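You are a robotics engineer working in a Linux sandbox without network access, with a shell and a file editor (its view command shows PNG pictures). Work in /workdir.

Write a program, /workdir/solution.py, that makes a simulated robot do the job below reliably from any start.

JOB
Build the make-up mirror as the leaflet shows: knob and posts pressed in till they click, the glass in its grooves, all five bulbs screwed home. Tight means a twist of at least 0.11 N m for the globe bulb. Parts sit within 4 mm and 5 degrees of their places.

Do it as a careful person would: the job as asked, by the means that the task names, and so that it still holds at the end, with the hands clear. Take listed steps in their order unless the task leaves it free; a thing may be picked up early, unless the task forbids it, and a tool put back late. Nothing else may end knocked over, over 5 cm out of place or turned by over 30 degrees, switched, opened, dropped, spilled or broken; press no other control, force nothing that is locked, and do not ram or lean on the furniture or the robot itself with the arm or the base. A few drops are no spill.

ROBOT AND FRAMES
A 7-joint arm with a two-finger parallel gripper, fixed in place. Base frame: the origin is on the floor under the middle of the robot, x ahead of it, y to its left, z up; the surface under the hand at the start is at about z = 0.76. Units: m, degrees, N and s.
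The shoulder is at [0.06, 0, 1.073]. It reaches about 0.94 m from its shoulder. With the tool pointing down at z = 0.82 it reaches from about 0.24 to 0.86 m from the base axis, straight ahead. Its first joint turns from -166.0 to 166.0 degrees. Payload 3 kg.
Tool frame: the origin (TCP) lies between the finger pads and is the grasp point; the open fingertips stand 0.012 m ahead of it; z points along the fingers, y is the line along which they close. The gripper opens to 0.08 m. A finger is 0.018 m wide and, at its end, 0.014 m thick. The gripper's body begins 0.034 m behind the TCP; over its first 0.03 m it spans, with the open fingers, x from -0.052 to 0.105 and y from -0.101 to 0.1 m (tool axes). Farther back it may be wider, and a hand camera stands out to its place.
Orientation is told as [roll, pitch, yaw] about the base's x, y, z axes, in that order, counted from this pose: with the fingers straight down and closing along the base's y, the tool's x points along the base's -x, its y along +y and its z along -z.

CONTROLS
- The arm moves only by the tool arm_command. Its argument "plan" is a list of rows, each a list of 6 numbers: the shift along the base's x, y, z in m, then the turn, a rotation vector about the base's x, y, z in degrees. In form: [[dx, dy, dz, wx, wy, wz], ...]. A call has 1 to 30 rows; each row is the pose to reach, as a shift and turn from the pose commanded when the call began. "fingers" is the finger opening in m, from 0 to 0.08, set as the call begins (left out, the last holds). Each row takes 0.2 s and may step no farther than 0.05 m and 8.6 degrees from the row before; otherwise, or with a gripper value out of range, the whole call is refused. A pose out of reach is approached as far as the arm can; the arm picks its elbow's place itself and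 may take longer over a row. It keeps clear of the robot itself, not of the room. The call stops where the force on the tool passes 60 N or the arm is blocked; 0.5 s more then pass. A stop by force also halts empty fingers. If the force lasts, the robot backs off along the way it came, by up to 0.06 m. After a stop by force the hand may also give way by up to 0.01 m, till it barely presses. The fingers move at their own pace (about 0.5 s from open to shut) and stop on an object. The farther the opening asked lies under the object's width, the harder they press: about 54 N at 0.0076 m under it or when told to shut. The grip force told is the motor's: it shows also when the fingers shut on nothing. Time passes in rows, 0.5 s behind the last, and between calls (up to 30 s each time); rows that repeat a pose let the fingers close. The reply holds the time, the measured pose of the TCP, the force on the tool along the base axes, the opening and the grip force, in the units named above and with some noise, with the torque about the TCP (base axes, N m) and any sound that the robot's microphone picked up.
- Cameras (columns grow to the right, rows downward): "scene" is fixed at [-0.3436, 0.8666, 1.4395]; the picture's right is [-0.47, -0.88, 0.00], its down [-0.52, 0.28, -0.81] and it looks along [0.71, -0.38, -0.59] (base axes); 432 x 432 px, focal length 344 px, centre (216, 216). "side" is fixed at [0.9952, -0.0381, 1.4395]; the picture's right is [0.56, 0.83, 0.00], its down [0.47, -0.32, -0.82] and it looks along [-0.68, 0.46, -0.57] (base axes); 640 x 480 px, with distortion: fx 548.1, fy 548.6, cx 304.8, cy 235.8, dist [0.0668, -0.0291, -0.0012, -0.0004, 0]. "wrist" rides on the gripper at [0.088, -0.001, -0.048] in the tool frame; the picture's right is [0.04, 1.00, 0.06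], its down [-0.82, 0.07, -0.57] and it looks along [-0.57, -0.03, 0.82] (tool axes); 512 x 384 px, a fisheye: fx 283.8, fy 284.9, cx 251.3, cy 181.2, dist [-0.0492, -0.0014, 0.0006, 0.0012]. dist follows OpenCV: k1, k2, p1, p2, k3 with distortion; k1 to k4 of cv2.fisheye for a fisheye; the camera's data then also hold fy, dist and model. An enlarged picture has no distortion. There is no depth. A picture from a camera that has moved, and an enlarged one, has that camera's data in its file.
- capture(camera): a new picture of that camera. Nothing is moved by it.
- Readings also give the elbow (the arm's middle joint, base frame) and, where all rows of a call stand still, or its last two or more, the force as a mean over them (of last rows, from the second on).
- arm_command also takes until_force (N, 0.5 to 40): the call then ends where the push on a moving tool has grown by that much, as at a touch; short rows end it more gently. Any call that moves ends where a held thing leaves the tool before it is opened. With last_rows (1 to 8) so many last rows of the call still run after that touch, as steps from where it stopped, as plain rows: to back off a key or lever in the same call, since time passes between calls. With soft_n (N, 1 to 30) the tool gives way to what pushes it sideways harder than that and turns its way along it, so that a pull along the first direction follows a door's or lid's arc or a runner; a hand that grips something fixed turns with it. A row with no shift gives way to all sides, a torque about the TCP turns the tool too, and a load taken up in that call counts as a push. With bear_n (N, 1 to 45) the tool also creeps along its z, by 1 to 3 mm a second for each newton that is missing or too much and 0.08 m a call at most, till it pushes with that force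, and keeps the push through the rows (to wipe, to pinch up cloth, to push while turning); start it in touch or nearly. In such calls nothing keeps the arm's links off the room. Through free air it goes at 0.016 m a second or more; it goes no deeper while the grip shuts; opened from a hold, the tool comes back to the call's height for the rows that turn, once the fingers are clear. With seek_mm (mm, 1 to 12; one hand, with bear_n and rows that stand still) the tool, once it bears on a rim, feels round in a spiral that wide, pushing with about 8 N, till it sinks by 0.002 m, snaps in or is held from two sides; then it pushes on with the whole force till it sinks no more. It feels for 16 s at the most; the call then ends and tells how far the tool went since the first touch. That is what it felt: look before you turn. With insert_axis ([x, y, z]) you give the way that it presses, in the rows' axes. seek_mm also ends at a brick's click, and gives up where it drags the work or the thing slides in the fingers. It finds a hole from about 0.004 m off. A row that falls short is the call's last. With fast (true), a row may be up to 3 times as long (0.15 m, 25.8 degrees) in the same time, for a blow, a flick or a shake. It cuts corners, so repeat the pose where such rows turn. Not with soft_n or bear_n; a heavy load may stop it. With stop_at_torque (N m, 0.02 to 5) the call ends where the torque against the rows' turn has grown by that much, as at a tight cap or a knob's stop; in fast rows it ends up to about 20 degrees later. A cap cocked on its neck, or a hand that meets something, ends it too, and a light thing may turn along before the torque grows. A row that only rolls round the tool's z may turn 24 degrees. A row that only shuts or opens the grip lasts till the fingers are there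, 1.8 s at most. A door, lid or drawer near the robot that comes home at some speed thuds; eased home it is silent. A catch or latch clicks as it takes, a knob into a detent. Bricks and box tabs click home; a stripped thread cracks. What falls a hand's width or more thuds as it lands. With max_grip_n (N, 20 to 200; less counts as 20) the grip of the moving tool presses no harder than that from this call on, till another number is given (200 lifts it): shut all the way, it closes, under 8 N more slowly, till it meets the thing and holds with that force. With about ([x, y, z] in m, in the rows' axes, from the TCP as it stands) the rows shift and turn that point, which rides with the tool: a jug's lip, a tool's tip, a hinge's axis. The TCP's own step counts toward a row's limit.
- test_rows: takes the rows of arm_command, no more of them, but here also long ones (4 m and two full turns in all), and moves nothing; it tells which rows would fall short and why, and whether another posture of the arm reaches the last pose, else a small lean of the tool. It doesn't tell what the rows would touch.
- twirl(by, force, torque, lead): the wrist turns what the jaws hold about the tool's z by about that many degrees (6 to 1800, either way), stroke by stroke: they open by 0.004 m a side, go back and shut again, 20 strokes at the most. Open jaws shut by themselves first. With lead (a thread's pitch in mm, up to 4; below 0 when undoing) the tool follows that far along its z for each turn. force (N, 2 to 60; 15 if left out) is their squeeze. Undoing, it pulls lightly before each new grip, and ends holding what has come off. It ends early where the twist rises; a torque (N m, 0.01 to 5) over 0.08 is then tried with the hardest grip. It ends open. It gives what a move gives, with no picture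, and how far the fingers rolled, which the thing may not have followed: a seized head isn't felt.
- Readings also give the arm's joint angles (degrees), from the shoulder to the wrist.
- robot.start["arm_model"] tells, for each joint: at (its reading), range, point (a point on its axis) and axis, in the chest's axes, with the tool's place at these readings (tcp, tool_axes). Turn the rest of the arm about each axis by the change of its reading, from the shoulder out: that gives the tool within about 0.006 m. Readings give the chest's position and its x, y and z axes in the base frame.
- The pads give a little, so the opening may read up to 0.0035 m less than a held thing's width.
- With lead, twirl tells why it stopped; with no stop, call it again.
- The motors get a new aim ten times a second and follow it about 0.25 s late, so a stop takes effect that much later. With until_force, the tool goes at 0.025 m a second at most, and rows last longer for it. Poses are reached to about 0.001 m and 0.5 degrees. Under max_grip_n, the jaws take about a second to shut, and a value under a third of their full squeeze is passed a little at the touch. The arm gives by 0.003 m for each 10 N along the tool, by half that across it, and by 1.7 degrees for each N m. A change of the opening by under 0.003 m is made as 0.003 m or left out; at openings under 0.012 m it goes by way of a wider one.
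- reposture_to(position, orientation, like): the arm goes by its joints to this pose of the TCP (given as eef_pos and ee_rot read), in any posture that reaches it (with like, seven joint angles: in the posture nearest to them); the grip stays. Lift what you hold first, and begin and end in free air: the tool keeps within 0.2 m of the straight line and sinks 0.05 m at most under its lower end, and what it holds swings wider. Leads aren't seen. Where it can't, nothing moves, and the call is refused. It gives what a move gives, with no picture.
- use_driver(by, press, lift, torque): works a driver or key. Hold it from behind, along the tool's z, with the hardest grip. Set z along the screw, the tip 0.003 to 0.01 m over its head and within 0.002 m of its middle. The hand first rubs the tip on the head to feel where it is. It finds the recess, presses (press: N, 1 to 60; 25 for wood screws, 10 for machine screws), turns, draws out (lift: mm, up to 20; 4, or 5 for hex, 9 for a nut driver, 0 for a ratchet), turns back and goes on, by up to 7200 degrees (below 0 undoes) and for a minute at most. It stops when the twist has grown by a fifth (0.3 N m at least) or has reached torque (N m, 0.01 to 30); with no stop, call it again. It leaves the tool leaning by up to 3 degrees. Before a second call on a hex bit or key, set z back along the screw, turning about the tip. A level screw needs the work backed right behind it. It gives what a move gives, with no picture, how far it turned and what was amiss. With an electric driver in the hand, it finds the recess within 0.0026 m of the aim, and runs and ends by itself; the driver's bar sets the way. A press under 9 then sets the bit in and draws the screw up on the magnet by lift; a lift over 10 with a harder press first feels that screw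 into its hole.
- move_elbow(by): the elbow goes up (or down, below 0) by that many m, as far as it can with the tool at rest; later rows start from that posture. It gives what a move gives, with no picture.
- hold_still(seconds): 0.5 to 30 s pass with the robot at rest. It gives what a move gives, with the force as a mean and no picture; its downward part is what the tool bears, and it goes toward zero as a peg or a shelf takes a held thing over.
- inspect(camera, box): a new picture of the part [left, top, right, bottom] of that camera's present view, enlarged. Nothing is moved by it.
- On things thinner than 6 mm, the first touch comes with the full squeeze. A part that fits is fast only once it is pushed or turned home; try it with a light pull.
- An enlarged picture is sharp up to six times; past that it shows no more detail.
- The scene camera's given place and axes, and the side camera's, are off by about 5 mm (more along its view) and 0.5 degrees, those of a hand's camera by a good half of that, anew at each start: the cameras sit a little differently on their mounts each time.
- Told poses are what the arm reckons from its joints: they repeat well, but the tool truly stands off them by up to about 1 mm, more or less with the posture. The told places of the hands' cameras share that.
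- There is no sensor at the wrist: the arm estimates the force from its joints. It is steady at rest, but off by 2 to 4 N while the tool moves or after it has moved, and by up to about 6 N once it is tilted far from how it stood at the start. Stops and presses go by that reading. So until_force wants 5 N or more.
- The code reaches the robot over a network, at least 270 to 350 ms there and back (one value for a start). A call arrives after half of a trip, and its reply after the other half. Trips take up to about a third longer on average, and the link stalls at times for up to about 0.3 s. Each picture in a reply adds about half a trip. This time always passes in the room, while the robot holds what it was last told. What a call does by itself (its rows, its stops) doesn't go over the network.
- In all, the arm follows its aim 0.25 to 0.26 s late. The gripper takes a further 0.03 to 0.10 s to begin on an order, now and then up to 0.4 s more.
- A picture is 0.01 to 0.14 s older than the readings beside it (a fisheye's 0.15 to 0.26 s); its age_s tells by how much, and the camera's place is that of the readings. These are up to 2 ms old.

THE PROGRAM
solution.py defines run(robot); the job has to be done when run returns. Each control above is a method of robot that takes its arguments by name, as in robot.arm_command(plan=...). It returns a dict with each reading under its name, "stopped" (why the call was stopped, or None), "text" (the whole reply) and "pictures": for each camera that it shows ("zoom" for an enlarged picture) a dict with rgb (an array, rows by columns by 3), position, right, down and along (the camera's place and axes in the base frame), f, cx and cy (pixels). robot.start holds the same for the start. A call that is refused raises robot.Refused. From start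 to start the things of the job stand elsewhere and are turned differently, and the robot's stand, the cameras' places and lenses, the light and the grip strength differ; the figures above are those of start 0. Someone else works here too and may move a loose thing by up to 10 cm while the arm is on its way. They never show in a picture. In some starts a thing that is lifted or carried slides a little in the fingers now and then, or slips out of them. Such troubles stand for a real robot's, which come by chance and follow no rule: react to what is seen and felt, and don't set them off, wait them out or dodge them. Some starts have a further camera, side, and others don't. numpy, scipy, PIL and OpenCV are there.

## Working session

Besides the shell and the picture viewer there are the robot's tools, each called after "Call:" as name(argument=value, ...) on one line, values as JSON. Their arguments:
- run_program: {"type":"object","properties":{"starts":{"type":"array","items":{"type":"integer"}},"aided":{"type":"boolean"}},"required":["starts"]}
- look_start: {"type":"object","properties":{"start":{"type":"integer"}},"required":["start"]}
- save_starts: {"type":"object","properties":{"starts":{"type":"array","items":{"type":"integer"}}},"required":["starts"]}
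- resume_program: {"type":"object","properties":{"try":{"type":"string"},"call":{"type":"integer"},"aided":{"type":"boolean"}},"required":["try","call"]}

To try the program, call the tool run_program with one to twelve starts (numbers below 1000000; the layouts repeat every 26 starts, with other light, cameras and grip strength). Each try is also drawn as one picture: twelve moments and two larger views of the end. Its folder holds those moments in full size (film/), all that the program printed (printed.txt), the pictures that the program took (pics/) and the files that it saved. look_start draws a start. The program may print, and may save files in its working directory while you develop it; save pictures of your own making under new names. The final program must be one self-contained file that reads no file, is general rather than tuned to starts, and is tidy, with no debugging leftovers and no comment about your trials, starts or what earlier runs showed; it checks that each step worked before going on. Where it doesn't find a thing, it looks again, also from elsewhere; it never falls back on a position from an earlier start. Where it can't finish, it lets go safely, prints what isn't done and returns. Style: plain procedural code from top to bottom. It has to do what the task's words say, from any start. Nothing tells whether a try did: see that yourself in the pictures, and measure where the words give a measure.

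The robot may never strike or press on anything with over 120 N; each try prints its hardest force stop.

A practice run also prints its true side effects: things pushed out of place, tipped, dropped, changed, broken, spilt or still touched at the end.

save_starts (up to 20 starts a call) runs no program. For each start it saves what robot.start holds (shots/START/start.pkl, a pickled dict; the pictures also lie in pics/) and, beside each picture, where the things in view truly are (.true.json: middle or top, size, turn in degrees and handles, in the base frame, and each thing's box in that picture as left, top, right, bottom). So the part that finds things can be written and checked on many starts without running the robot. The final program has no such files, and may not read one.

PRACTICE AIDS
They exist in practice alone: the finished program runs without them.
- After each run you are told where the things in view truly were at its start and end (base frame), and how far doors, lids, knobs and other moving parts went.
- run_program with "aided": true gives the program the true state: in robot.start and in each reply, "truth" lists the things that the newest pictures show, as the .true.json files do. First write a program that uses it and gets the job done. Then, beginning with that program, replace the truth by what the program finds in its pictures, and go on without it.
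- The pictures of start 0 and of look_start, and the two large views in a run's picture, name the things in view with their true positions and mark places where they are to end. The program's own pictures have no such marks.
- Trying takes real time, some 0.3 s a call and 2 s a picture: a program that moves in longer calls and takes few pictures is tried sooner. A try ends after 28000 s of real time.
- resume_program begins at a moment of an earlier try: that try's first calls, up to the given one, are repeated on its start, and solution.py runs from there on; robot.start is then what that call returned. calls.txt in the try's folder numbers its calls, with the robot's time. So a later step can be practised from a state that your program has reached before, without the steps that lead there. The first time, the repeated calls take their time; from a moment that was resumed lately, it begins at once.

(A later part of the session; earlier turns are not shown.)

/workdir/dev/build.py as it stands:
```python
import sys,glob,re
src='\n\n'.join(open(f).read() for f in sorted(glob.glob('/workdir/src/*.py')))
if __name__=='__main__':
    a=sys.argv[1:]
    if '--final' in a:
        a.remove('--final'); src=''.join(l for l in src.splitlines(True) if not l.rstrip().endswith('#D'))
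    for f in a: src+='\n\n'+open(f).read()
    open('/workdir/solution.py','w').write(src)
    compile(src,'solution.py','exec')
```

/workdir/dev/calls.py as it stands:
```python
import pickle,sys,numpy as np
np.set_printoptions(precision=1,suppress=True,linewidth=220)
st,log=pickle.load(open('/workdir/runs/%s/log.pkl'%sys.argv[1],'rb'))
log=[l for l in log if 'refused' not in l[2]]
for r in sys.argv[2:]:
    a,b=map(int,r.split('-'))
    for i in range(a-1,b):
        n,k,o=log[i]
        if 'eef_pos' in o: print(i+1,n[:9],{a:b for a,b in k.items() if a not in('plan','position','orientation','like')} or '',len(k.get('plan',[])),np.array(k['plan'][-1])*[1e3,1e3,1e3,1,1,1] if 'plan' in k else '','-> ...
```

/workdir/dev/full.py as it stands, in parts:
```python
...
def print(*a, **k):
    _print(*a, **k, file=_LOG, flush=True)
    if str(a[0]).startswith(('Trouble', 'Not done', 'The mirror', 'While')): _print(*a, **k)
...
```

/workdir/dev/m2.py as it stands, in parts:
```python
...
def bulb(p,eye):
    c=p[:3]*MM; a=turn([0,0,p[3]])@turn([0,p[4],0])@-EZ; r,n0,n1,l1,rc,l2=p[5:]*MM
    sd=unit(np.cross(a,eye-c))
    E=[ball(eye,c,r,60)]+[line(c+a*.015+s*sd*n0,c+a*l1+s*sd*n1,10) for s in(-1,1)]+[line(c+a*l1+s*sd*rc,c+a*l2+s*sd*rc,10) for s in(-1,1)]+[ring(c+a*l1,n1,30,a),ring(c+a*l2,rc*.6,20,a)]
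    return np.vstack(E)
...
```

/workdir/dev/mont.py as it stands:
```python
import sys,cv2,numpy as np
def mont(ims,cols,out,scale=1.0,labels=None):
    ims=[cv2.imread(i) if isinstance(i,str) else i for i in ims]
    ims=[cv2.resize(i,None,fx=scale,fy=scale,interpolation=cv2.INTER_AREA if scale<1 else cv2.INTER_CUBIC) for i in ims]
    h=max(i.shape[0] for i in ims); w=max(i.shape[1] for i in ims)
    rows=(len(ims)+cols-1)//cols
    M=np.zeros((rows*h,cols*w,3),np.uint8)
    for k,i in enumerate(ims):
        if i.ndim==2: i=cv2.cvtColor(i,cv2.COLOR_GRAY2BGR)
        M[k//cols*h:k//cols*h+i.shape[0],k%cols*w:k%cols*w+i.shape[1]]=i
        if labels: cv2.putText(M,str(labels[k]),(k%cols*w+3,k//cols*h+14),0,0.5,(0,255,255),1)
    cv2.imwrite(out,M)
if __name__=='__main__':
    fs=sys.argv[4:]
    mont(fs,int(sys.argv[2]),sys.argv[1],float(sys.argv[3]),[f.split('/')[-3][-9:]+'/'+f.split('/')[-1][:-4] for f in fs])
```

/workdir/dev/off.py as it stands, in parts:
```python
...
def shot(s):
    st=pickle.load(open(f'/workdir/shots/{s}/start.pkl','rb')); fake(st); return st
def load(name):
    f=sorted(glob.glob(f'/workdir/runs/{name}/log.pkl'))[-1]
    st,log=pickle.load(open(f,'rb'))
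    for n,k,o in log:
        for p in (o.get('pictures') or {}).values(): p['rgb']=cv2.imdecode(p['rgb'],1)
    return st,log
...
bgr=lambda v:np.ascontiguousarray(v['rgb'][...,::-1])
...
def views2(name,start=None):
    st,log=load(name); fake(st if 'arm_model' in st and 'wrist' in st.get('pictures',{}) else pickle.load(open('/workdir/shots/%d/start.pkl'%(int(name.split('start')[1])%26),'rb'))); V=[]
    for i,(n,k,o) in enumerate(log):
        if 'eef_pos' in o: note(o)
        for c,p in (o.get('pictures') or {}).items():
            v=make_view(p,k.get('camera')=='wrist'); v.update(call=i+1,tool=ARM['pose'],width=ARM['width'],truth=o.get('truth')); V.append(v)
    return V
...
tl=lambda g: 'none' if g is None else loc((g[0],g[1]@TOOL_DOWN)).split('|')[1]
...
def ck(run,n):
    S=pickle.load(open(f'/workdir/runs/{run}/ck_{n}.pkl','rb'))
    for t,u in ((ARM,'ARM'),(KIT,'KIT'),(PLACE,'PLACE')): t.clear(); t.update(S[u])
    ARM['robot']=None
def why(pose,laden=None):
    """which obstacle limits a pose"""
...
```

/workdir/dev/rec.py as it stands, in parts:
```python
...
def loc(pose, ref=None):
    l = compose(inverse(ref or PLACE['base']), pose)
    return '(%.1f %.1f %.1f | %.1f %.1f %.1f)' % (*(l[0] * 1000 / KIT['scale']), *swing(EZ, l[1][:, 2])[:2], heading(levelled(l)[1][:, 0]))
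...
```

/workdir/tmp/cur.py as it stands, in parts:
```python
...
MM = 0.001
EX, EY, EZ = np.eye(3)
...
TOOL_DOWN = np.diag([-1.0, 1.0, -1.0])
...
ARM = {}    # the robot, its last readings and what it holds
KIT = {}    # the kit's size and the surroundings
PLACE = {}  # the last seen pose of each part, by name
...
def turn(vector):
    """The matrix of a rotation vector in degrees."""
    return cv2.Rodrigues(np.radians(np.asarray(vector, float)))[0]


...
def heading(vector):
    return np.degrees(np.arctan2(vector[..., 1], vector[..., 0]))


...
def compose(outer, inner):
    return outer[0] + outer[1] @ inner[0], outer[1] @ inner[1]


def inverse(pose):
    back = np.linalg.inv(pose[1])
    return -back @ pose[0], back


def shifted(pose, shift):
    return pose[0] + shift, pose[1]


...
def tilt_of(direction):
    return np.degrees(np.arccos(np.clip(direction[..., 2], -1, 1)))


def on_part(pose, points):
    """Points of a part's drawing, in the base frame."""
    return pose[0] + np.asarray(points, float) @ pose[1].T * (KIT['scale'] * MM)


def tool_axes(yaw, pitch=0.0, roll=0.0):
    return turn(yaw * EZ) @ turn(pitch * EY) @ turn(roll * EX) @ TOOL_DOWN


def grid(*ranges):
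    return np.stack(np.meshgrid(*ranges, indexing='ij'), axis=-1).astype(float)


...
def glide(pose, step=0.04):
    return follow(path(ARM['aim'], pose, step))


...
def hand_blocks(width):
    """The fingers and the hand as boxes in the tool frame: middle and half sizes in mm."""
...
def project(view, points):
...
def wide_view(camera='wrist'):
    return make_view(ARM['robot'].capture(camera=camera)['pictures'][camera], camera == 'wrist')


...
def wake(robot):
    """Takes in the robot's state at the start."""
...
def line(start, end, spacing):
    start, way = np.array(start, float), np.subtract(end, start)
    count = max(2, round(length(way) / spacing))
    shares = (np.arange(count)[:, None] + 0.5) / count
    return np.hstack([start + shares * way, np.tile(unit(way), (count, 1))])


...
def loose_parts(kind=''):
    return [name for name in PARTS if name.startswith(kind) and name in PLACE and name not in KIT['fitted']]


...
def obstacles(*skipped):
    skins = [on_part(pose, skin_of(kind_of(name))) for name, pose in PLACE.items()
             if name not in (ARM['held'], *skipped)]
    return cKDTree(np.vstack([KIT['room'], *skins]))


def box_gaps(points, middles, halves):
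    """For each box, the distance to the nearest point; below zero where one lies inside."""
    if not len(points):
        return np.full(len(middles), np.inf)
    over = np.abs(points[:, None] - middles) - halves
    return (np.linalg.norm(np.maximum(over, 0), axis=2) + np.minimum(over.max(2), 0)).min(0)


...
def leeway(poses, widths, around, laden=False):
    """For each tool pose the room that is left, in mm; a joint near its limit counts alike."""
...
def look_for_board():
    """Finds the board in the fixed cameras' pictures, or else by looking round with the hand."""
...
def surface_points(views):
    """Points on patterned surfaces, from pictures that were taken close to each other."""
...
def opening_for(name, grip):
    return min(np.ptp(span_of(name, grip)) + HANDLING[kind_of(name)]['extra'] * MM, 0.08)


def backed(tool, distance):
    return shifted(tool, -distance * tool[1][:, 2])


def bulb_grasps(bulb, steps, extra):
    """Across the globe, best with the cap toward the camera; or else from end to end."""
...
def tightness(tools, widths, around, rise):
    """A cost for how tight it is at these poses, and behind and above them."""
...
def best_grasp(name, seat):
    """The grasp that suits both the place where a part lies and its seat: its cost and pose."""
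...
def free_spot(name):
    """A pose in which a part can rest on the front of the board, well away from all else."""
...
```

View /workdir/tmp/m.png

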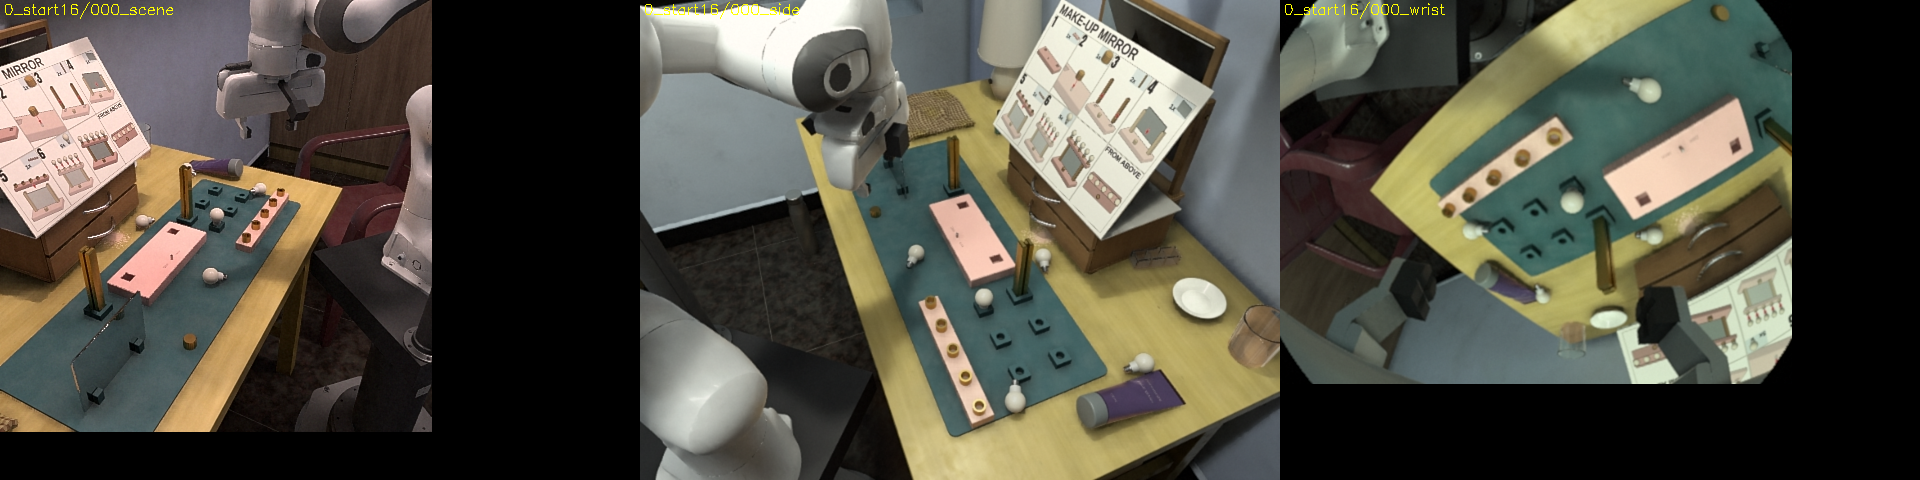

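```bash
cd /workdir && cat > tmp/p6.py <<'EOF'
def run(robot):
    wake(robot); look_for_board()
    yaw=heading(PLACE['board'][1][:,1]); b=PLACE['board']
    glide((on_part(b,[100,-230,400]),tool_axes(yaw,0)))
    glide((on_part(b,[100,-170,420]),tool_axes(yaw,-62)))
    v=wide_view(); cv2.imwrite('up.png',v['rgb'][::-1,::-1,::-1])
    import pickle
    vs=[v]
    for sh in ([-60,0,0],[0,0,50]):
        glide((on_part(b,np.add([100,-170,420],sh)),tool_axes(yaw,-62))); vs.append(wide_view())
    pickle.dump((vs,b),open('up.pkl','wb'))
EOF
python dev/build.py tmp/p6.py
```

```text
(no output)
```

Call:
run_program(starts=[16,2,3,15,17,0], aided=true)

```text
start 16: the program ran to its end; ended at 12 s after 10 calls; force stops 0; side effects: none; picture: runs/031_start16/film.png
truly, at the start (base frame, m): mirror base middle [0.237, 0.574, 0.778], turned -49.0 degrees; mirror glass middle [-0.013, 0.729, 0.819], turned -49.0 degrees; bulb rail middle [0.298, 0.28, 0.776], turned -49.0 degrees; dimmer knob middle [-0.004, 0.591, 0.766], turned -31.0 degrees; grooved post middle [0.145, 0.732, 0.837], turned 131.0 degrees; grooved post middle [0.379, 0.46, 0.837], turned 131.0 degrees; globe bulb middle [0.425, 0.237, 0.776], turned -96.0 degrees; globe bulb middle [0.14, 0.481, 0.771], turned -98.0 degrees; globe bulb middle [0.32, 0.403, 0.788], turned -49.0 degrees; globe bulb middle [0.622, 0.368, 0.766], turned -172.0 degrees; globe bulb middle [0.409, 0.562, 0.766], turned -174.0 degrees; teal work board middle [0.2, 0.542, 0.766], turned -49.0 degrees
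truly, at the end (base frame, m): mirror base middle [0.237, 0.574, 0.778], turned -49.0 degrees; mirror glass middle [-0.013, 0.729, 0.819], turned -49.0 degrees; bulb rail middle [0.298, 0.28, 0.776], turned -49.0 degrees; dimmer knob middle [-0.004, 0.591, 0.766], turned -31.0 degrees; grooved post middle [0.145, 0.732, 0.837], turned 131.0 degrees; grooved post middle [0.379, 0.46, 0.837], turned 131.0 degrees; globe bulb middle [0.425, 0.237, 0.776], turned -96.0 degrees; globe bulb middle [0.14, 0.481, 0.771], turned -98.0 degrees; globe bulb middle [0.32, 0.403, 0.788], turned -49.0 degrees; globe bulb middle [0.622, 0.368, 0.766], turned -172.0 degrees; globe bulb middle [0.409, 0.562, 0.766], turned -174.0 degrees

start 2: the program ran to its end; ended at 13 s after 10 calls; force stops 0; side effects: none; picture: runs/031_start2/film.png
truly, at the start (base frame, m): mirror base middle [0.329, 0.584, 0.788], turned -41.0 degrees; mirror glass middle [0.03, 0.705, 0.83], turned 6.0 degrees; bulb rail middle [0.431, 0.296, 0.786], turned -41.0 degrees; dimmer knob middle [0.154, 0.58, 0.777], turned -128.0 degrees; grooved post middle [0.214, 0.73, 0.848], turned 139.0 degrees; grooved post middle [0.488, 0.488, 0.848], turned 139.0 degrees; globe bulb middle [0.493, 0.309, 0.782], turned -160.0 degrees; globe bulb middle [0.495, 0.37, 0.799], turned -41.0 degrees; globe bulb middle [0.214, 0.485, 0.782], turned 125.0 degrees; globe bulb middle [0.585, 0.348, 0.789], turned -62.0 degrees; globe bulb middle [0.548, 0.558, 0.776], turned 136.0 degrees; teal work board middle [0.296, 0.546, 0.776], turned -41.0 degrees
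truly, at the end (base frame, m): mirror base middle [0.329, 0.584, 0.788], turned -41.0 degrees; mirror glass middle [0.03, 0.705, 0.83], turned 6.0 degrees; bulb rail middle [0.431, 0.296, 0.786], turned -41.0 degrees; dimmer knob middle [0.154, 0.58, 0.777], turned -128.0 degrees; grooved post middle [0.214, 0.73, 0.848], turned 139.0 degrees; grooved post middle [0.488, 0.488, 0.848], turned 139.0 degrees; globe bulb middle [0.493, 0.309, 0.782], turned -160.0 degrees; globe bulb middle [0.495, 0.37, 0.799], turned -41.0 degrees; globe bulb middle [0.214, 0.485, 0.782], turned 125.0 degrees; globe bulb middle [0.585, 0.348, 0.789], turned -62.0 degrees; globe bulb middle [0.548, 0.558, 0.776], turned 136.0 degrees

start 3: the program ran to its end; ended at 12 s after 10 calls; force stops 0; side effects: none; picture: runs/031_start3/film.png
truly, at the start (base frame, m): mirror base middle [0.242, 0.6, 0.784], turned -44.0 degrees; mirror glass middle [-0.003, 0.722, 0.824], turned -110.0 degrees; bulb rail middle [0.327, 0.321, 0.782], turned -44.0 degrees; dimmer knob middle [0.047, 0.624, 0.773], turned 16.0 degrees; grooved post middle [0.139, 0.744, 0.841], turned 136.0 degrees; grooved post middle [0.39, 0.502, 0.841], turned -44.0 degrees; globe bulb middle [0.502, 0.3, 0.776], turned -48.0 degrees; globe bulb middle [0.392, 0.389, 0.794], turned -44.0 degrees; globe bulb middle [0.095, 0.537, 0.778], turned -172.0 degrees; globe bulb middle [0.554, 0.354, 0.776], turned -70.0 degrees; globe bulb middle [0.411, 0.633, 0.772], turned -8.0 degrees; teal work board middle [0.209, 0.565, 0.773], turned -44.0 degrees
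truly, at the end (base frame, m): mirror base middle [0.242, 0.6, 0.784], turned -44.0 degrees; mirror glass middle [-0.003, 0.722, 0.824], turned -110.0 degrees; bulb rail middle [0.327, 0.321, 0.782], turned -44.0 degrees; dimmer knob middle [0.047, 0.624, 0.773], turned 16.0 degrees; grooved post middle [0.139, 0.744, 0.841], turned 136.0 degrees; grooved post middle [0.39, 0.502, 0.841], turned -44.0 degrees; globe bulb middle [0.502, 0.3, 0.776], turned -48.0 degrees; globe bulb middle [0.392, 0.389, 0.794], turned -44.0 degrees; globe bulb middle [0.095, 0.537, 0.778], turned -172.0 degrees; globe bulb middle [0.554, 0.354, 0.776], turned -70.0 degrees; globe bulb middle [0.411, 0.633, 0.772], turned -8.0 degrees

start 15: the program ran to its end; ended at 13 s after 10 calls; force stops 0; side effects: none; picture: runs/031_start15/film.png
truly, at the start (base frame, m): mirror base middle [0.257, 0.508, 0.794], turned -40.0 degrees; mirror glass middle [0.001, 0.598, 0.834], turned -149.0 degrees; bulb rail middle [0.359, 0.239, 0.793], turned -40.0 degrees; dimmer knob middle [0.087, 0.44, 0.784], turned -150.0 degrees; grooved post middle [0.146, 0.642, 0.851], turned 140.0 degrees; grooved post middle [0.408, 0.422, 0.851], turned 142.0 degrees; globe bulb middle [0.55, 0.209, 0.783], turned -171.0 degrees; globe bulb middle [0.47, 0.206, 0.789], turned -126.0 degrees; globe bulb middle [0.218, 0.404, 0.789], turned -33.0 degrees; globe bulb middle [0.567, 0.335, 0.789], turned 96.0 degrees; globe bulb middle [0.526, 0.417, 0.785], turned -46.0 degrees; face wash tube cap middle [0.633, 0.239, 0.801], turned 138.0 degrees; face wash tube middle [0.688, 0.299, 0.786], turned 138.0 degrees
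truly, at the end (base frame, m): mirror base middle [0.257, 0.508, 0.794], turned -40.0 degrees; mirror glass middle [0.001, 0.598, 0.834], turned -149.0 degrees; bulb rail middle [0.359, 0.239, 0.793], turned -40.0 degrees; dimmer knob middle [0.087, 0.44, 0.784], turned -150.0 degrees; grooved post middle [0.146, 0.642, 0.851], turned 140.0 degrees; grooved post middle [0.408, 0.422, 0.851], turned 142.0 degrees; globe bulb middle [0.55, 0.209, 0.783], turned -171.0 degrees; globe bulb middle [0.47, 0.206, 0.789], turned -126.0 degrees; globe bulb middle [0.218, 0.404, 0.789], turned -33.0 degrees; globe bulb middle [0.567, 0.335, 0.789], turned 96.0 degrees; globe bulb middle [0.526, 0.417, 0.785], turned -46.0 degrees

start 17: the program ran to its end; ended at 13 s after 10 calls; force stops 0; side effects: none; picture: runs/031_start17/film.png
truly, at the start (base frame, m): mirror base middle [0.309, 0.643, 0.791], turned -43.0 degrees; mirror glass middle [0.038, 0.774, 0.832], turned -76.0 degrees; bulb rail middle [0.399, 0.36, 0.789], turned -43.0 degrees; dimmer knob middle [0.08, 0.592, 0.78], turned 121.0 degrees; grooved post middle [0.202, 0.788, 0.85], turned 139.0 degrees; grooved post middle [0.461, 0.546, 0.85], turned 137.0 degrees; globe bulb middle [0.496, 0.365, 0.799], turned -45.0 degrees; globe bulb middle [0.464, 0.431, 0.802], turned -43.0 degrees; globe bulb middle [0.586, 0.325, 0.779], turned -44.0 degrees; globe bulb middle [0.657, 0.504, 0.779], turned -15.0 degrees; globe bulb middle [0.509, 0.618, 0.781], turned 156.0 degrees; face wash tube cap middle [0.663, 0.357, 0.795], turned 135.0 degrees
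truly, at the end (base frame, m): mirror base middle [0.309, 0.643, 0.791], turned -43.0 degrees; mirror glass middle [0.038, 0.774, 0.832], turned -76.0 degrees; bulb rail middle [0.399, 0.36, 0.789], turned -43.0 degrees; dimmer knob middle [0.08, 0.592, 0.78], turned 121.0 degrees; grooved post middle [0.202, 0.788, 0.85], turned 139.0 degrees; grooved post middle [0.461, 0.546, 0.85], turned 137.0 degrees; globe bulb middle [0.496, 0.365, 0.799], turned -45.0 degrees; globe bulb middle [0.464, 0.431, 0.802], turned -43.0 degrees; globe bulb middle [0.586, 0.325, 0.779], turned -44.0 degrees; globe bulb middle [0.657, 0.504, 0.779], turned -15.0 degrees; globe bulb middle [0.509, 0.618, 0.781], turned 156.0 degrees

start 0: the program ran to its end; ended at 13 s after 10 calls; force stops 0; side effects: none; picture: runs/031_start0/film.png
truly, at the start (base frame, m): mirror base middle [0.34, 0.526, 0.786], turned -47.0 degrees; mirror glass middle [0.101, 0.667, 0.826], turned 51.0 degrees; bulb rail middle [0.412, 0.242, 0.784], turned -47.0 degrees; dimmer knob middle [0.164, 0.441, 0.775], turned 81.0 degrees; grooved post middle [0.243, 0.675, 0.843], turned -41.0 degrees; grooved post middle [0.483, 0.421, 0.843], turned 133.0 degrees; globe bulb middle [0.532, 0.252, 0.796], turned 168.0 degrees; globe bulb middle [0.559, 0.185, 0.776], turned 77.0 degrees; globe bulb middle [0.237, 0.359, 0.779], turned -91.0 degrees; globe bulb middle [0.556, 0.329, 0.779], turned 99.0 degrees; globe bulb middle [0.557, 0.414, 0.779], turned 153.0 degrees; face wash tube cap middle [0.692, 0.23, 0.792], turned 132.0 degrees; teal work board middle [0.305, 0.493, 0.774], turned -47.0 degrees; face wash tube middle [0.753, 0.284, 0.776], turned 132.0 degrees
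truly, at the end (base frame, m): mirror base middle [0.34, 0.526, 0.786], turned -47.0 degrees; mirror glass middle [0.101, 0.667, 0.826], turned 51.0 degrees; bulb rail middle [0.412, 0.242, 0.784], turned -47.0 degrees; dimmer knob middle [0.164, 0.441, 0.775], turned 81.0 degrees; grooved post middle [0.243, 0.675, 0.843], turned -41.0 degrees; grooved post middle [0.483, 0.421, 0.843], turned 133.0 degrees; globe bulb middle [0.532, 0.252, 0.796], turned 168.0 degrees; globe bulb middle [0.559, 0.185, 0.776], turned 77.0 degrees; globe bulb middle [0.237, 0.359, 0.779], turned -91.0 degrees; globe bulb middle [0.556, 0.329, 0.779], turned 99.0 degrees; globe bulb middle [0.557, 0.414, 0.779], turned 153.0 degrees
```

```bash
cd /workdir && python dev/mont.py tmp/m.png 3 1 runs/031_start{16,2,3,15,17,0}/up.png
```

```text
(no output)
```

View /workdir/tmp/m.png

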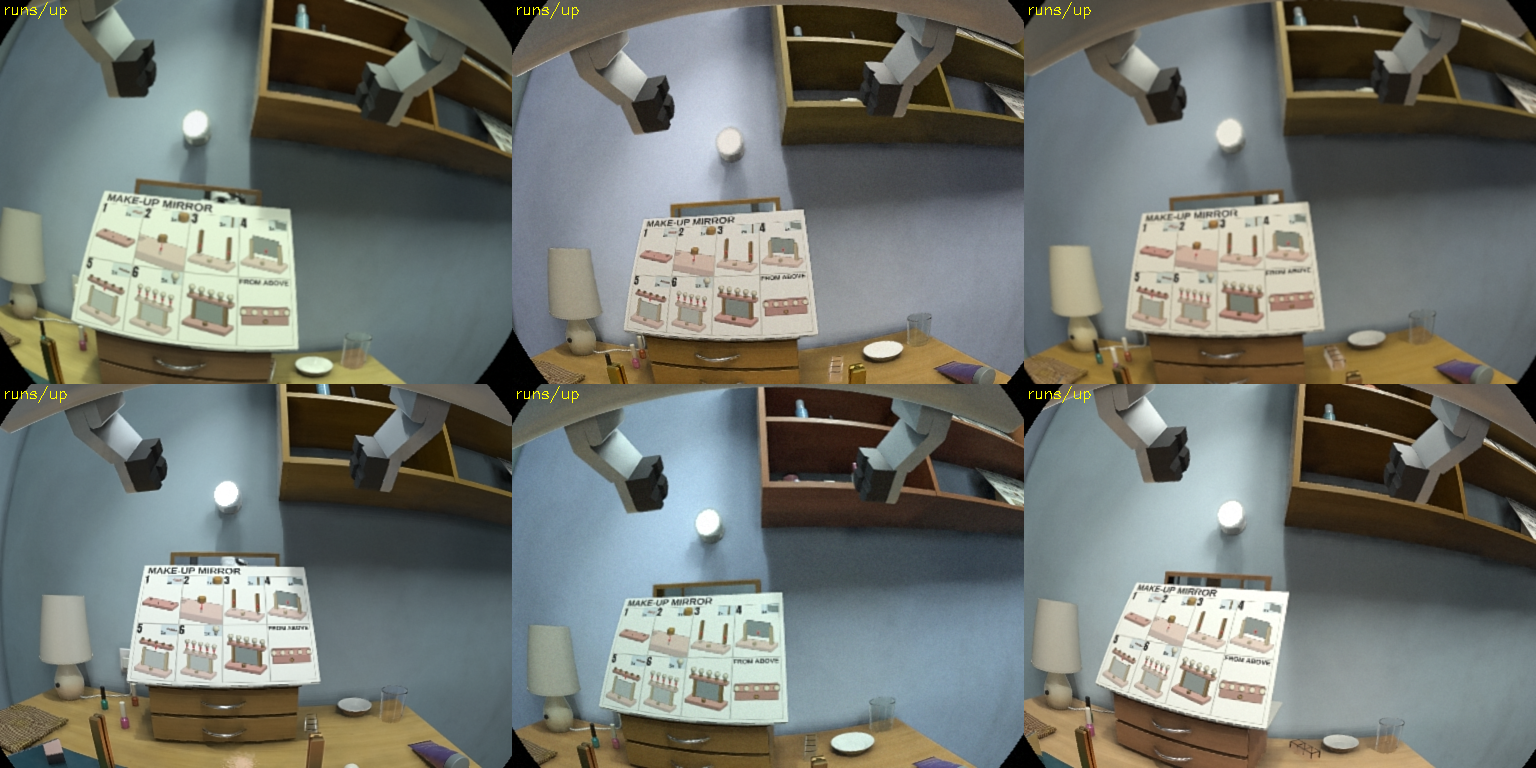

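```bash
cd /workdir && cat > tmp/t31.py <<'EOF'
exec(open('/workdir/dev/off.py').read())
ims=[]
for s in (16,2,3,15,17,0):
    shot(0); vs,b=pickle.load(open(f'/workdir/runs/031_start{s}/up.pkl','rb')); PLACE['board']=b
    P=surface_points(vs); P=P[cKDTree(P).query(P,5)[1]].mean(1); L=(P-b[0])@b[1]*1000
    im=np.full((500,1000,3),255,np.uint8)
    for k in range(-600,1000,100):
        cv2.line(im,(0,480-k//2),(1000,480-k//2),(220,220,220)); cv2.line(im,(300+k//2,0),(300+k//2,500),(0,0,200) if k in(0,800) else (220,220,220))
    for x,y,z in L:
        if y<550:
            c=(200,0,0) if x>150 else (0,0,0)
            cv2.circle(im,(int(300+x/2),int(480-z/2)),1,c,-1); cv2.circle(im,(int(700+y/2),int(480-z/2)),1,c,-1)
    ims.append(cv2.resize(im,None,fx=.7,fy=.7,interpolation=cv2.INTER_AREA))
cv2.imwrite('/workdir/tmp/m.png',np.vstack([np.hstack(ims[k:k+2]) for k in (0,2,4)]))
EOF
python tmp/t31.py
```

```text
(no output)
```

View /workdir/tmp/m.png

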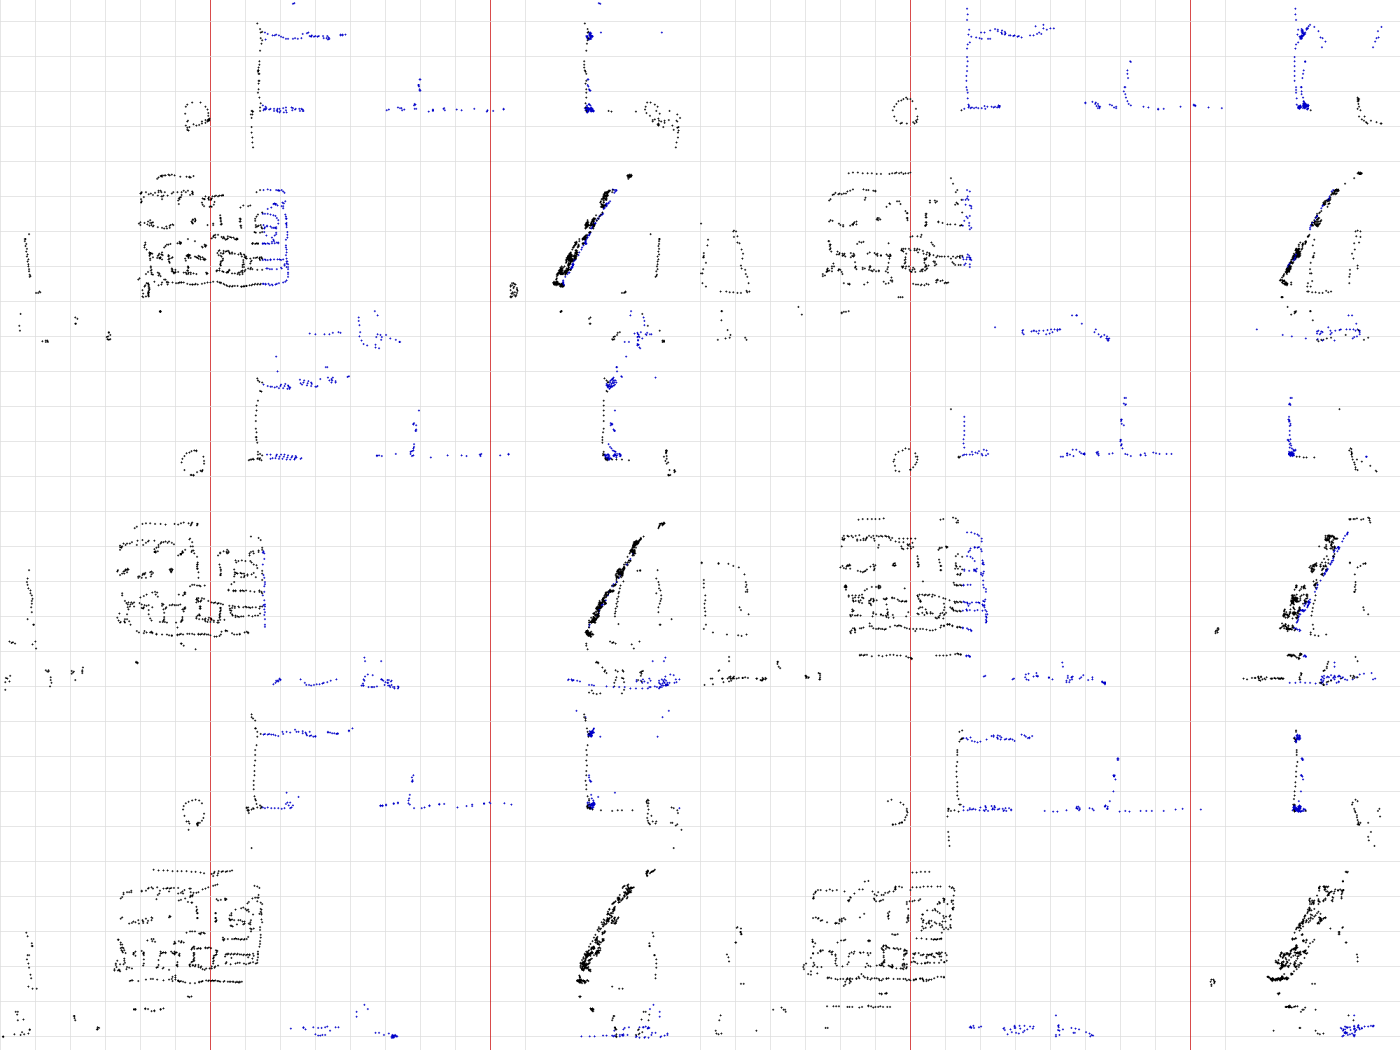

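```bash
cd /workdir
cat > tmp/t32.py <<'EOF'
exec(open('/workdir/dev/off.py').read())
ck('030_start16',70); name='bulb 5'
for n in PLACE: print(n,loc(PLACE[n]))
L=(KIT['room']-PLACE['base'][0])@PLACE['base'][1]*1000
im=np.full((700,1400,3),255,np.uint8)
allp=np.vstack([L,(obstacles().data[len(L):]-PLACE['base'][0])@PLACE['base'][1]*1000])
for i,(x,y,z) in enumerate(allp):
    c=(0,150,0) if i>=len(L) else (0,0,255) if z>140 else (0,0,0)
    cv2.circle(im,(int(300+x*1.5),int(500-y*1.5)),1,c,-1)
    if 0<x<250: cv2.circle(im,(int(950+y*1.5),int(650-z*1.5)),1,c,-1)
cv2.imwrite('tmp/m.png',im)
G=bulb_grasps(PLACE[name],(10,10,10),0); tools=[g[1] for g in G]; grips=[compose(inverse(t),PLACE[name]) for t in tools]; W=[opening_for(name,g) for g in grips]
for skip in ((),('post 1',)):
    around=obstacles(name,*skip)
    R=np.array([leeway(ts,W,around) for ts in (tools,[backed(t,.02) for t in tools],[backed(t,.04) for t in tools])])
    b=PLACE.pop(name)
    for s in skip: PLACE.pop(s)
    for k in np.argsort(-R.min(0))[:6]:
        ARM['width']=W[k]; print('%.1f'%G[k][0],tl(tools[k]),R[:,k],why(backed(tools[k],.02*R[:,k].argmin())))
    PLACE[name]=b
t=time.time(); c,g=best_grasp(name,free_spot(name)); print(c,tl(g),time.time()-t)
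EOF
python tmp/t32.py
```

```text
board (-0.1 -47.6 0.0 | -0.0 0.0 0.0)
base (0.0 0.0 0.0 | 0.0 0.0 0.0)
glass (-274.5 -85.7 -0.7 | -0.0 0.0 0.1)
rail (256.3 -142.6 -0.3 | -0.0 0.0 -0.0)
post 1 (175.3 32.5 -0.3 | -0.0 0.0 -0.2)
post 2 (-175.2 32.1 -0.3 | -0.0 0.0 0.7)
bulb 1 (179.7 -48.0 40.8 | 0.6 -0.3 50.9)
bulb 2 (0.3 -124.1 16.9 | -52.0 -46.1 134.5)
bulb 3 (379.0 -81.0 16.3 | 42.7 83.6 -26.1)
bulb 4 (400.8 162.5 10.2 | -69.2 13.0 79.3)
bulb 5 (109.1 122.6 10.7 | -21.9 -66.1 161.8)
knob (-166.8 -167.8 -0.8 | -0.0 0.0 -1.1)
5.8  16.3 -15.1 109.9) [-0.64  2.79  2.79] ('room', -26.9, 'slack 54')
11.6  16.3 -15.1 -70.1) [-0.72  2.62  1.38] ('room', -26.9, 'slack 54')
4.2  6.6 -7.5 131.6) [-2.07 -2.08 -0.11] ('post 1', -11.1, 'slack 56')
10.3  6.6 -7.5 -48.4) [-2.07 -2.08 -0.11] ('room', -2.1, 'slack 17')
4.6  8.5 -11.3 172.5) [-2.56 -2.5  -1.25] ('room', -2.6, 'slack 54')
3.4  8.5 -11.3 172.5) [-2.69 -2.1  -1.86] ('board', -8.9, 'slack 54')
8.7  17.0 10.5 121.6) [3.48 3.49 0.67] ('room', 0.7, 'slack 41')
7.5  17.0 10.5 121.6) [0.99 3.49 0.67] ('room', 0.7, 'slack 41')
6.3  17.0 10.5 121.6) [-1.54  3.49  0.67] ('board', -1.5, 'slack 39')
12.0  6.0 21.4 9.9) [-1.55 -0.94 -0.07] ('board', -11.1, 'slack 49')
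6.0  6.0 21.4 -170.1) [-1.55 -0.94 -0.07] ('board', -11.1, 'slack 54')
3.3  6.3 19.0 161.6) [-1.55 -0.94 -0.07] ('room', -1.5, 'slack 54')
26.707167971024653  18.9 7.7 122.9) 14.73845887184143
```

View /workdir/tmp/m.png

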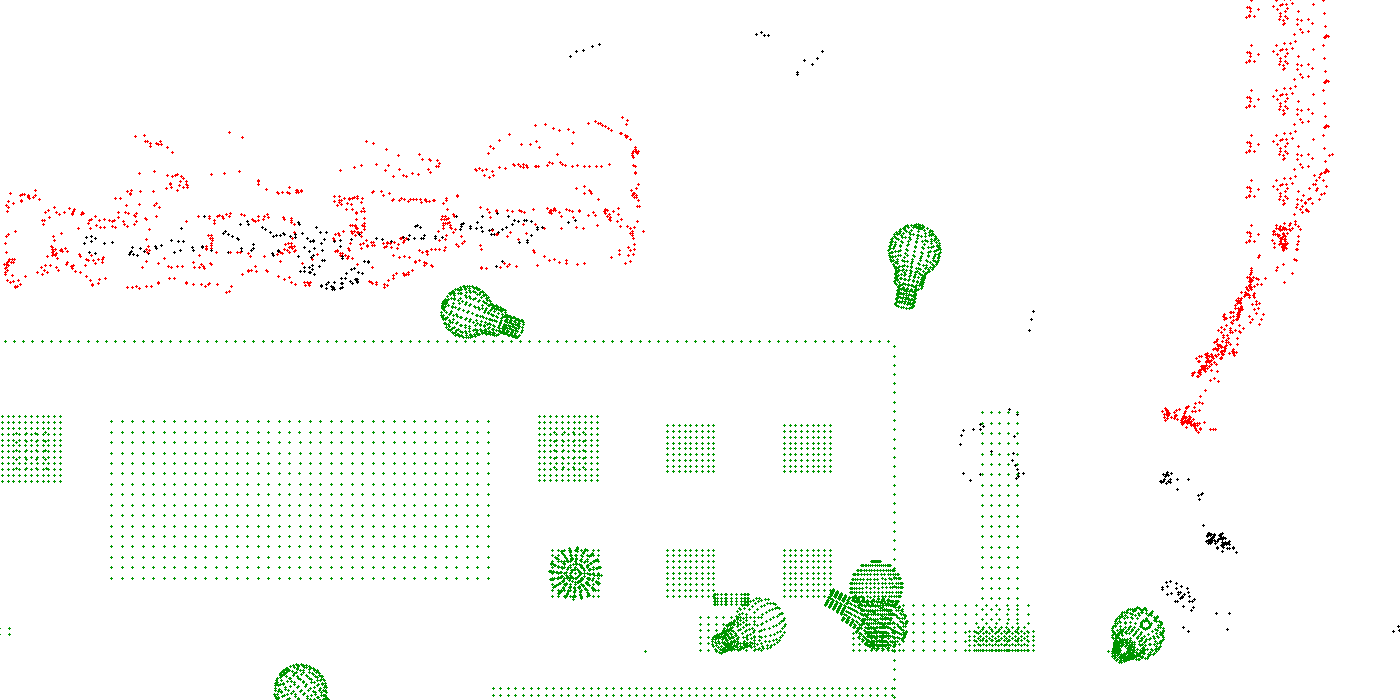

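```bash
cd /workdir && cat > tmp/t33.py <<'EOF'
exec(open('/workdir/dev/off.py').read())
import cProfile,pstats
ck('030_start16',70); name='bulb 5'
cProfile.run("best_grasp(name,free_spot(name))",'/tmp/prof')
pstats.Stats('/tmp/prof').sort_stats('cumtime').print_stats(14)
# leaflet lower edge per layout
import re
for d in sorted(glob.glob('/workdir/runs/0[23][5607]_start*'))+sorted(glob.glob('/workdir/runs/019_start*')):
    c=sorted(int(f.split('_')[-1][:-4]) for f in glob.glob(d+'/ck_*.pkl'))
    if not c or c[0]>90: continue
    ck(d.split('/')[-1],c[0])
    L=(KIT['room']-PLACE['base'][0])@PLACE['base'][1]*1000; e=L[(L[:,2]>140)&(L[:,2]<175)&(np.abs(L[:,0])<300)]
    if not len(e): continue
    print(d[-11:],'leaflet x %.0f..%.0f y %.0f'%(e[:,0].min(),e[:,0].max(),np.percentile(e[:,1],5)),[loc(PLACE[n]).split('|')[0]+'%.0f'%heading(-PLACE[n][1][:,2]@PLACE['base'][1]) for n in loose_parts('bulb') if compose(inverse(PLACE['base']),PLACE[n])[0][1]>.08])
EOF
python tmp/t33.py | grep -v "^$" | cut -c1-150
```

```text
Mon Jan  4 18:22:30 2027    /tmp/prof
         5561561 function calls (5561553 primitive calls) in 12.361 seconds
   Ordered by: cumulative time
   List reduced from 258 to 14 due to restriction <14>
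   ncalls  tottime  percall  cumtime  percall filename:lineno(function)
        1    0.000    0.000   12.361   12.361 {built-in method builtins.exec}
        1    0.014    0.014   12.361   12.361 <string>:1(<module>)
        1    0.054    0.054   12.329   12.329 /workdir/tmp/cur.py:1246(best_grasp)
      422    0.064    0.000   10.990    0.026 /workdir/tmp/cur.py:1223(tightness)
      422    2.576    0.006   10.770    0.026 /workdir/tmp/cur.py:692(leeway)
      422    0.661    0.002    7.290    0.017 /workdir/tmp/cur.py:154(postures)
    10972    2.129    0.000    2.892    0.000 /workdir/tmp/cur.py:139(linkage)
    10550    0.626    0.000    2.616    0.000 /workdir/tmp/cur.py:45(turn_of)
   198237    0.763    0.000    0.763    0.000 {method 'reduce' of 'numpy.ufunc' objects}
    25313    0.042    0.000    0.735    0.000 /workdir/tmp/cur.py:1185(opening_for)
    25313    0.207    0.000    0.562    0.000 /workdir/tmp/cur.py:1178(span_of)
     1486    0.122    0.000    0.490    0.000 /workdir/tmp/cur.py:674(box_gaps)
025_start13 leaflet x -266..154 y 181 ['(248.8 128.2 11.8 -94']
/025_start3 leaflet x -265..157 y 204 ['(102.1 132.0 11.5 109']
/025_start5 leaflet x -269..118 y 181 ['(198.3 115.7 11.4 -12', '(118.2 129.5 11.2 163']
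/027_start1 leaflet x -251..170 y 212 ['(273.0 176.0 10.7 2']
027_start10 leaflet x -286..142 y 175 ['(261.1 93.7 16.9 -129']
027_start11 leaflet x -283..116 y 151 ['(-69.2 130.8 10.9 -22']
027_start12 leaflet x -278..148 y 168 ['(-11.7 134.2 10.4 -54', '(351.5 133.5 11.2 -86']
027_start14 leaflet x -253..164 y 225 ['(116.6 140.6 11.8 -113']
027_start18 leaflet x -280..142 y 230 ['(258.0 84.9 17.7 122']
/027_start4 leaflet x -278..146 y 133 []
/027_start5 leaflet x -267..150 y 177 ['(198.1 115.6 11.3 -12', '(117.9 129.5 10.9 163']
/027_start6 leaflet x -259..156 y 177 ['(223.8 134.1 11.2 -80', '(334.4 91.7 17.1 161']
/027_start7 leaflet x -292..123 y 181 []
/027_start8 leaflet x -272..85 y 220 ['(82.5 161.8 11.7 159']
/027_start9 leaflet x -267..110 y 205 ['(241.0 81.7 17.1 103', '(364.4 87.1 16.5 -2']
/030_start1 leaflet x -252..175 y 203 ['(273.5 176.4 10.1 2']
030_start10 leaflet x -295..138 y 169 ['(261.3 93.9 16.9 -128']
030_start11 leaflet x -287..116 y 155 ['(-69.4 130.7 10.8 -22']
030_start13 leaflet x -266..154 y 185 ['(248.7 128.1 11.5 -98']
030_start14 leaflet x -257..165 y 220 ['(116.6 140.4 11.8 -113']
030_start15 leaflet x -203..219 y 195 ['(270.0 116.1 11.2 -82']
030_start16 leaflet x -195..223 y 142 ['(400.8 162.5 10.2 -101', '(109.1 122.6 10.7 -18']
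030_start17 leaflet x -267..148 y 192 ['(336.2 130.8 11.3 25', '(162.6 126.8 11.0 -94']
/030_start8 leaflet x -268..95 y 219 ['(82.7 161.8 11.6 158']
/030_start9 leaflet x -281..158 y 199 ['(241.2 81.7 16.8 104', '(364.6 87.0 16.3 -1']
/019_start0 leaflet x -296..112 y 188 ['(240.1 84.1 16.7 -160']
/019_start1 leaflet x -253..172 y 207 ['(273.0 176.1 10.4 1']
/019_start2 leaflet x -264..124 y 198 ['(183.9 119.8 11.3 176']
/019_start3 leaflet x -265..157 y 205 ['(101.9 132.0 11.2 107']
/019_start4 leaflet x -287..137 y 136 []
/019_start5 leaflet x -267..150 y 182 ['(198.2 115.6 11.3 -12', '(118.0 129.4 11.1 162']
```

```bash
cd /workdir && cat > tmp/t34.py <<'EOF'
exec(open('/workdir/dev/off.py').read())
def bg(bulb, steps, extra):
    yaw, pitch, roll = grid(*map(range, (0, -30, -30), (360, 61, 31), steps)).reshape(-1, 3).T
    angles = np.c_[roll, pitch, yaw + heading(bulb[1][:, 2])]
    tools = Rotation.from_euler('xyz', angles, degrees=True).as_matrix() @ TOOL_DOWN
    caps, costs, grasps = -bulb[1][:, 2] @ tools, extra + (pitch / 35) ** 2 + (roll / 25) ** 2, []
    for axes, cap, cost, lean in zip(tools, caps, costs, tilt_of(caps @ turn(15 * EY))):
        if abs(cap[1]) < LIM and cap[2] > -0.75:
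            cost += lean / 25 + 5 * abs(cap[1]) + 5 * (cap[0] < -0.1)
            for short in (0,3,6,8):
              for dx in (0,4*np.sign(cap[0])):
                c=np.array([dx,0,short]); P=c+np.array([14,19,24.8])[:,None]*cap
                m,h=hand_blocks(0.044)[[0,3]].swapaxes(0,1)
                g=box_gaps(P,m,h).min()-9.8
                if g>0.5: grasps.append((cost + short / 2.5+abs(dx), (bulb[0]-axes@c*MM, axes),(round(cap[1],2),short,dx,round(g,1))))
    return grasps
LIM=.9
for run,n in (('030_start16',70),('027_start11',64)):
  ck(run,n); name='bulb 5'
  G=bg(PLACE[name],(6,5,6),0); tools=[g[1] for g in G]; W=np.full(len(G),.044)
  for skip in ((),('post 1','post 2')):
    around=obstacles(name,*skip)
    c=tightness(tools,W,around,0); print(run,skip,len(G),np.isfinite(c).sum())
    for k in np.argsort(c)[:5]: print('  %.1f room %.1f'%(G[k][0],14/c[k]),tl(tools[k]),G[k][2])
  for sh in (15,30,45):
    ck(run,n); PLACE['base']=shifted(PLACE['base'],-sh*MM*PLACE['base'][1][:,1])
    c,g=best_grasp(name,free_spot(name)); print('base moved',sh,c,tl(g))
EOF
python tmp/t34.py
```

```text
030_start16 () 58458 3
  13.1 room 2.4  14.7 -14.3 106.1) (np.float64(-0.65), 8, np.float64(4.0), np.float64(2.9))
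  13.8 room 1.2  16.2 -16.7 93.3) (np.float64(-0.74), 8, np.float64(4.0), np.float64(0.5))
  13.6 room 1.0  17.9 -14.9 99.3) (np.float64(-0.71), 8, np.float64(4.0), np.float64(1.3))
  7.7 room 0.0  -31.2 -51.4 152.2) (np.float64(-0.2), 8, 0, np.float64(11.8))
  11.7 room 0.0  -31.2 -51.4 152.2) (np.float64(-0.2), 8, np.float64(4.0), np.float64(11.8))
030_start16 ('post 1', 'post 2') 58458 59
  13.9 room 4.1  18.3 8.0 113.6) (np.float64(-0.7), 8, np.float64(4.0), np.float64(2.2))
  13.7 room 4.0  16.1 -1.3 106.9) (np.float64(-0.73), 8, np.float64(4.0), np.float64(0.7))
  13.9 room 3.5  21.7 12.4 119.6) (np.float64(-0.63), 8, np.float64(4.0), np.float64(4.1))
  13.1 room 3.3  18.3 8.0 113.6) (np.float64(-0.7), 6, np.float64(4.0), np.float64(2.2))
  12.2 room 3.2  15.8 13.6 114.7) (np.float64(-0.7), 3, np.float64(4.0), np.float64(2.1))
base moved 15 inf none
base moved 30 inf none
base moved 45 inf none
027_start11 () 57466 26
  13.3 room 2.3  13.7 -15.3 102.1) (np.float64(-0.66), 8, np.float64(4.0), np.float64(2.5))
  13.7 room 2.3  16.8 -16.1 95.3) (np.float64(-0.72), 8, np.float64(4.0), np.float64(0.9))
  11.5 room 2.2  16.1 -0.7 108.9) (np.float64(-0.68), 3, np.float64(4.0), np.float64(2.3))
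  12.7 room 2.2  16.1 -0.7 108.9) (np.float64(-0.68), 6, np.float64(4.0), np.float64(2.3))
  13.5 room 2.1  16.1 -0.7 108.9) (np.float64(-0.68), 8, np.float64(4.0), np.float64(2.3))
027_start11 ('post 1', 'post 2') 57466 67
  9.1 room 4.4  13.3 -8.0 108.7) (np.float64(-0.64), 8, 0, np.float64(1.0))
  13.4 room 4.1  18.0 -6.4 108.1) (np.float64(-0.66), 8, np.float64(4.0), np.float64(2.8))
  13.7 room 4.1  17.2 -8.3 102.1) (np.float64(-0.71), 8, np.float64(4.0), np.float64(1.2))
  9.1 room 3.8  18.6 -4.5 114.1) (np.float64(-0.59), 8, 0, np.float64(2.2))
  13.2 room 3.6  7.2 -17.2 96.9) (np.float64(-0.69), 8, np.float64(4.0), np.float64(1.8))
base moved 15 17.96196374375171  9.8 -2.1 77.7)
base moved 30 17.96196374375171  9.8 -2.1 77.7)
base moved 45 17.999807458303362  9.8 -2.1 77.7)
```

```bash
cd /workdir && cat > tmp/t35.py <<'EOF'
exec(open('/workdir/dev/off.py').read())
ims=[]
for s in (16,1,8,9,10,11,13,14,15,17):
    run='030_start%d'%s; V=views2(run)
    c=sorted(int(f.split('_')[-1][:-4]) for f in glob.glob(f'/workdir/runs/{run}/ck_*.pkl')); ck(run,c[0])
    v=[v for v in V if v['on_hand']][1]; im=bgr(v).copy(); R=KIT['room']; R=R[R[:,2]<PLACE['board'][0][2]+.25]
    for u,p in zip(project(v,R),R):
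        h=(p[2]-PLACE['board'][0][2])*1000
        cv2.circle(im,tuple(int(x) for x in u),1,(0,255,0) if h<35 else (0,255,255) if h<70 else (0,0,255),-1)
    ims.append(im[::-1,::-1][20:,100:-28])
cv2.imwrite('tmp/m.png',np.vstack([np.hstack(ims[:5]),np.hstack(ims[5:])]))
EOF
python tmp/t35.py
```

```text
(no output)
```

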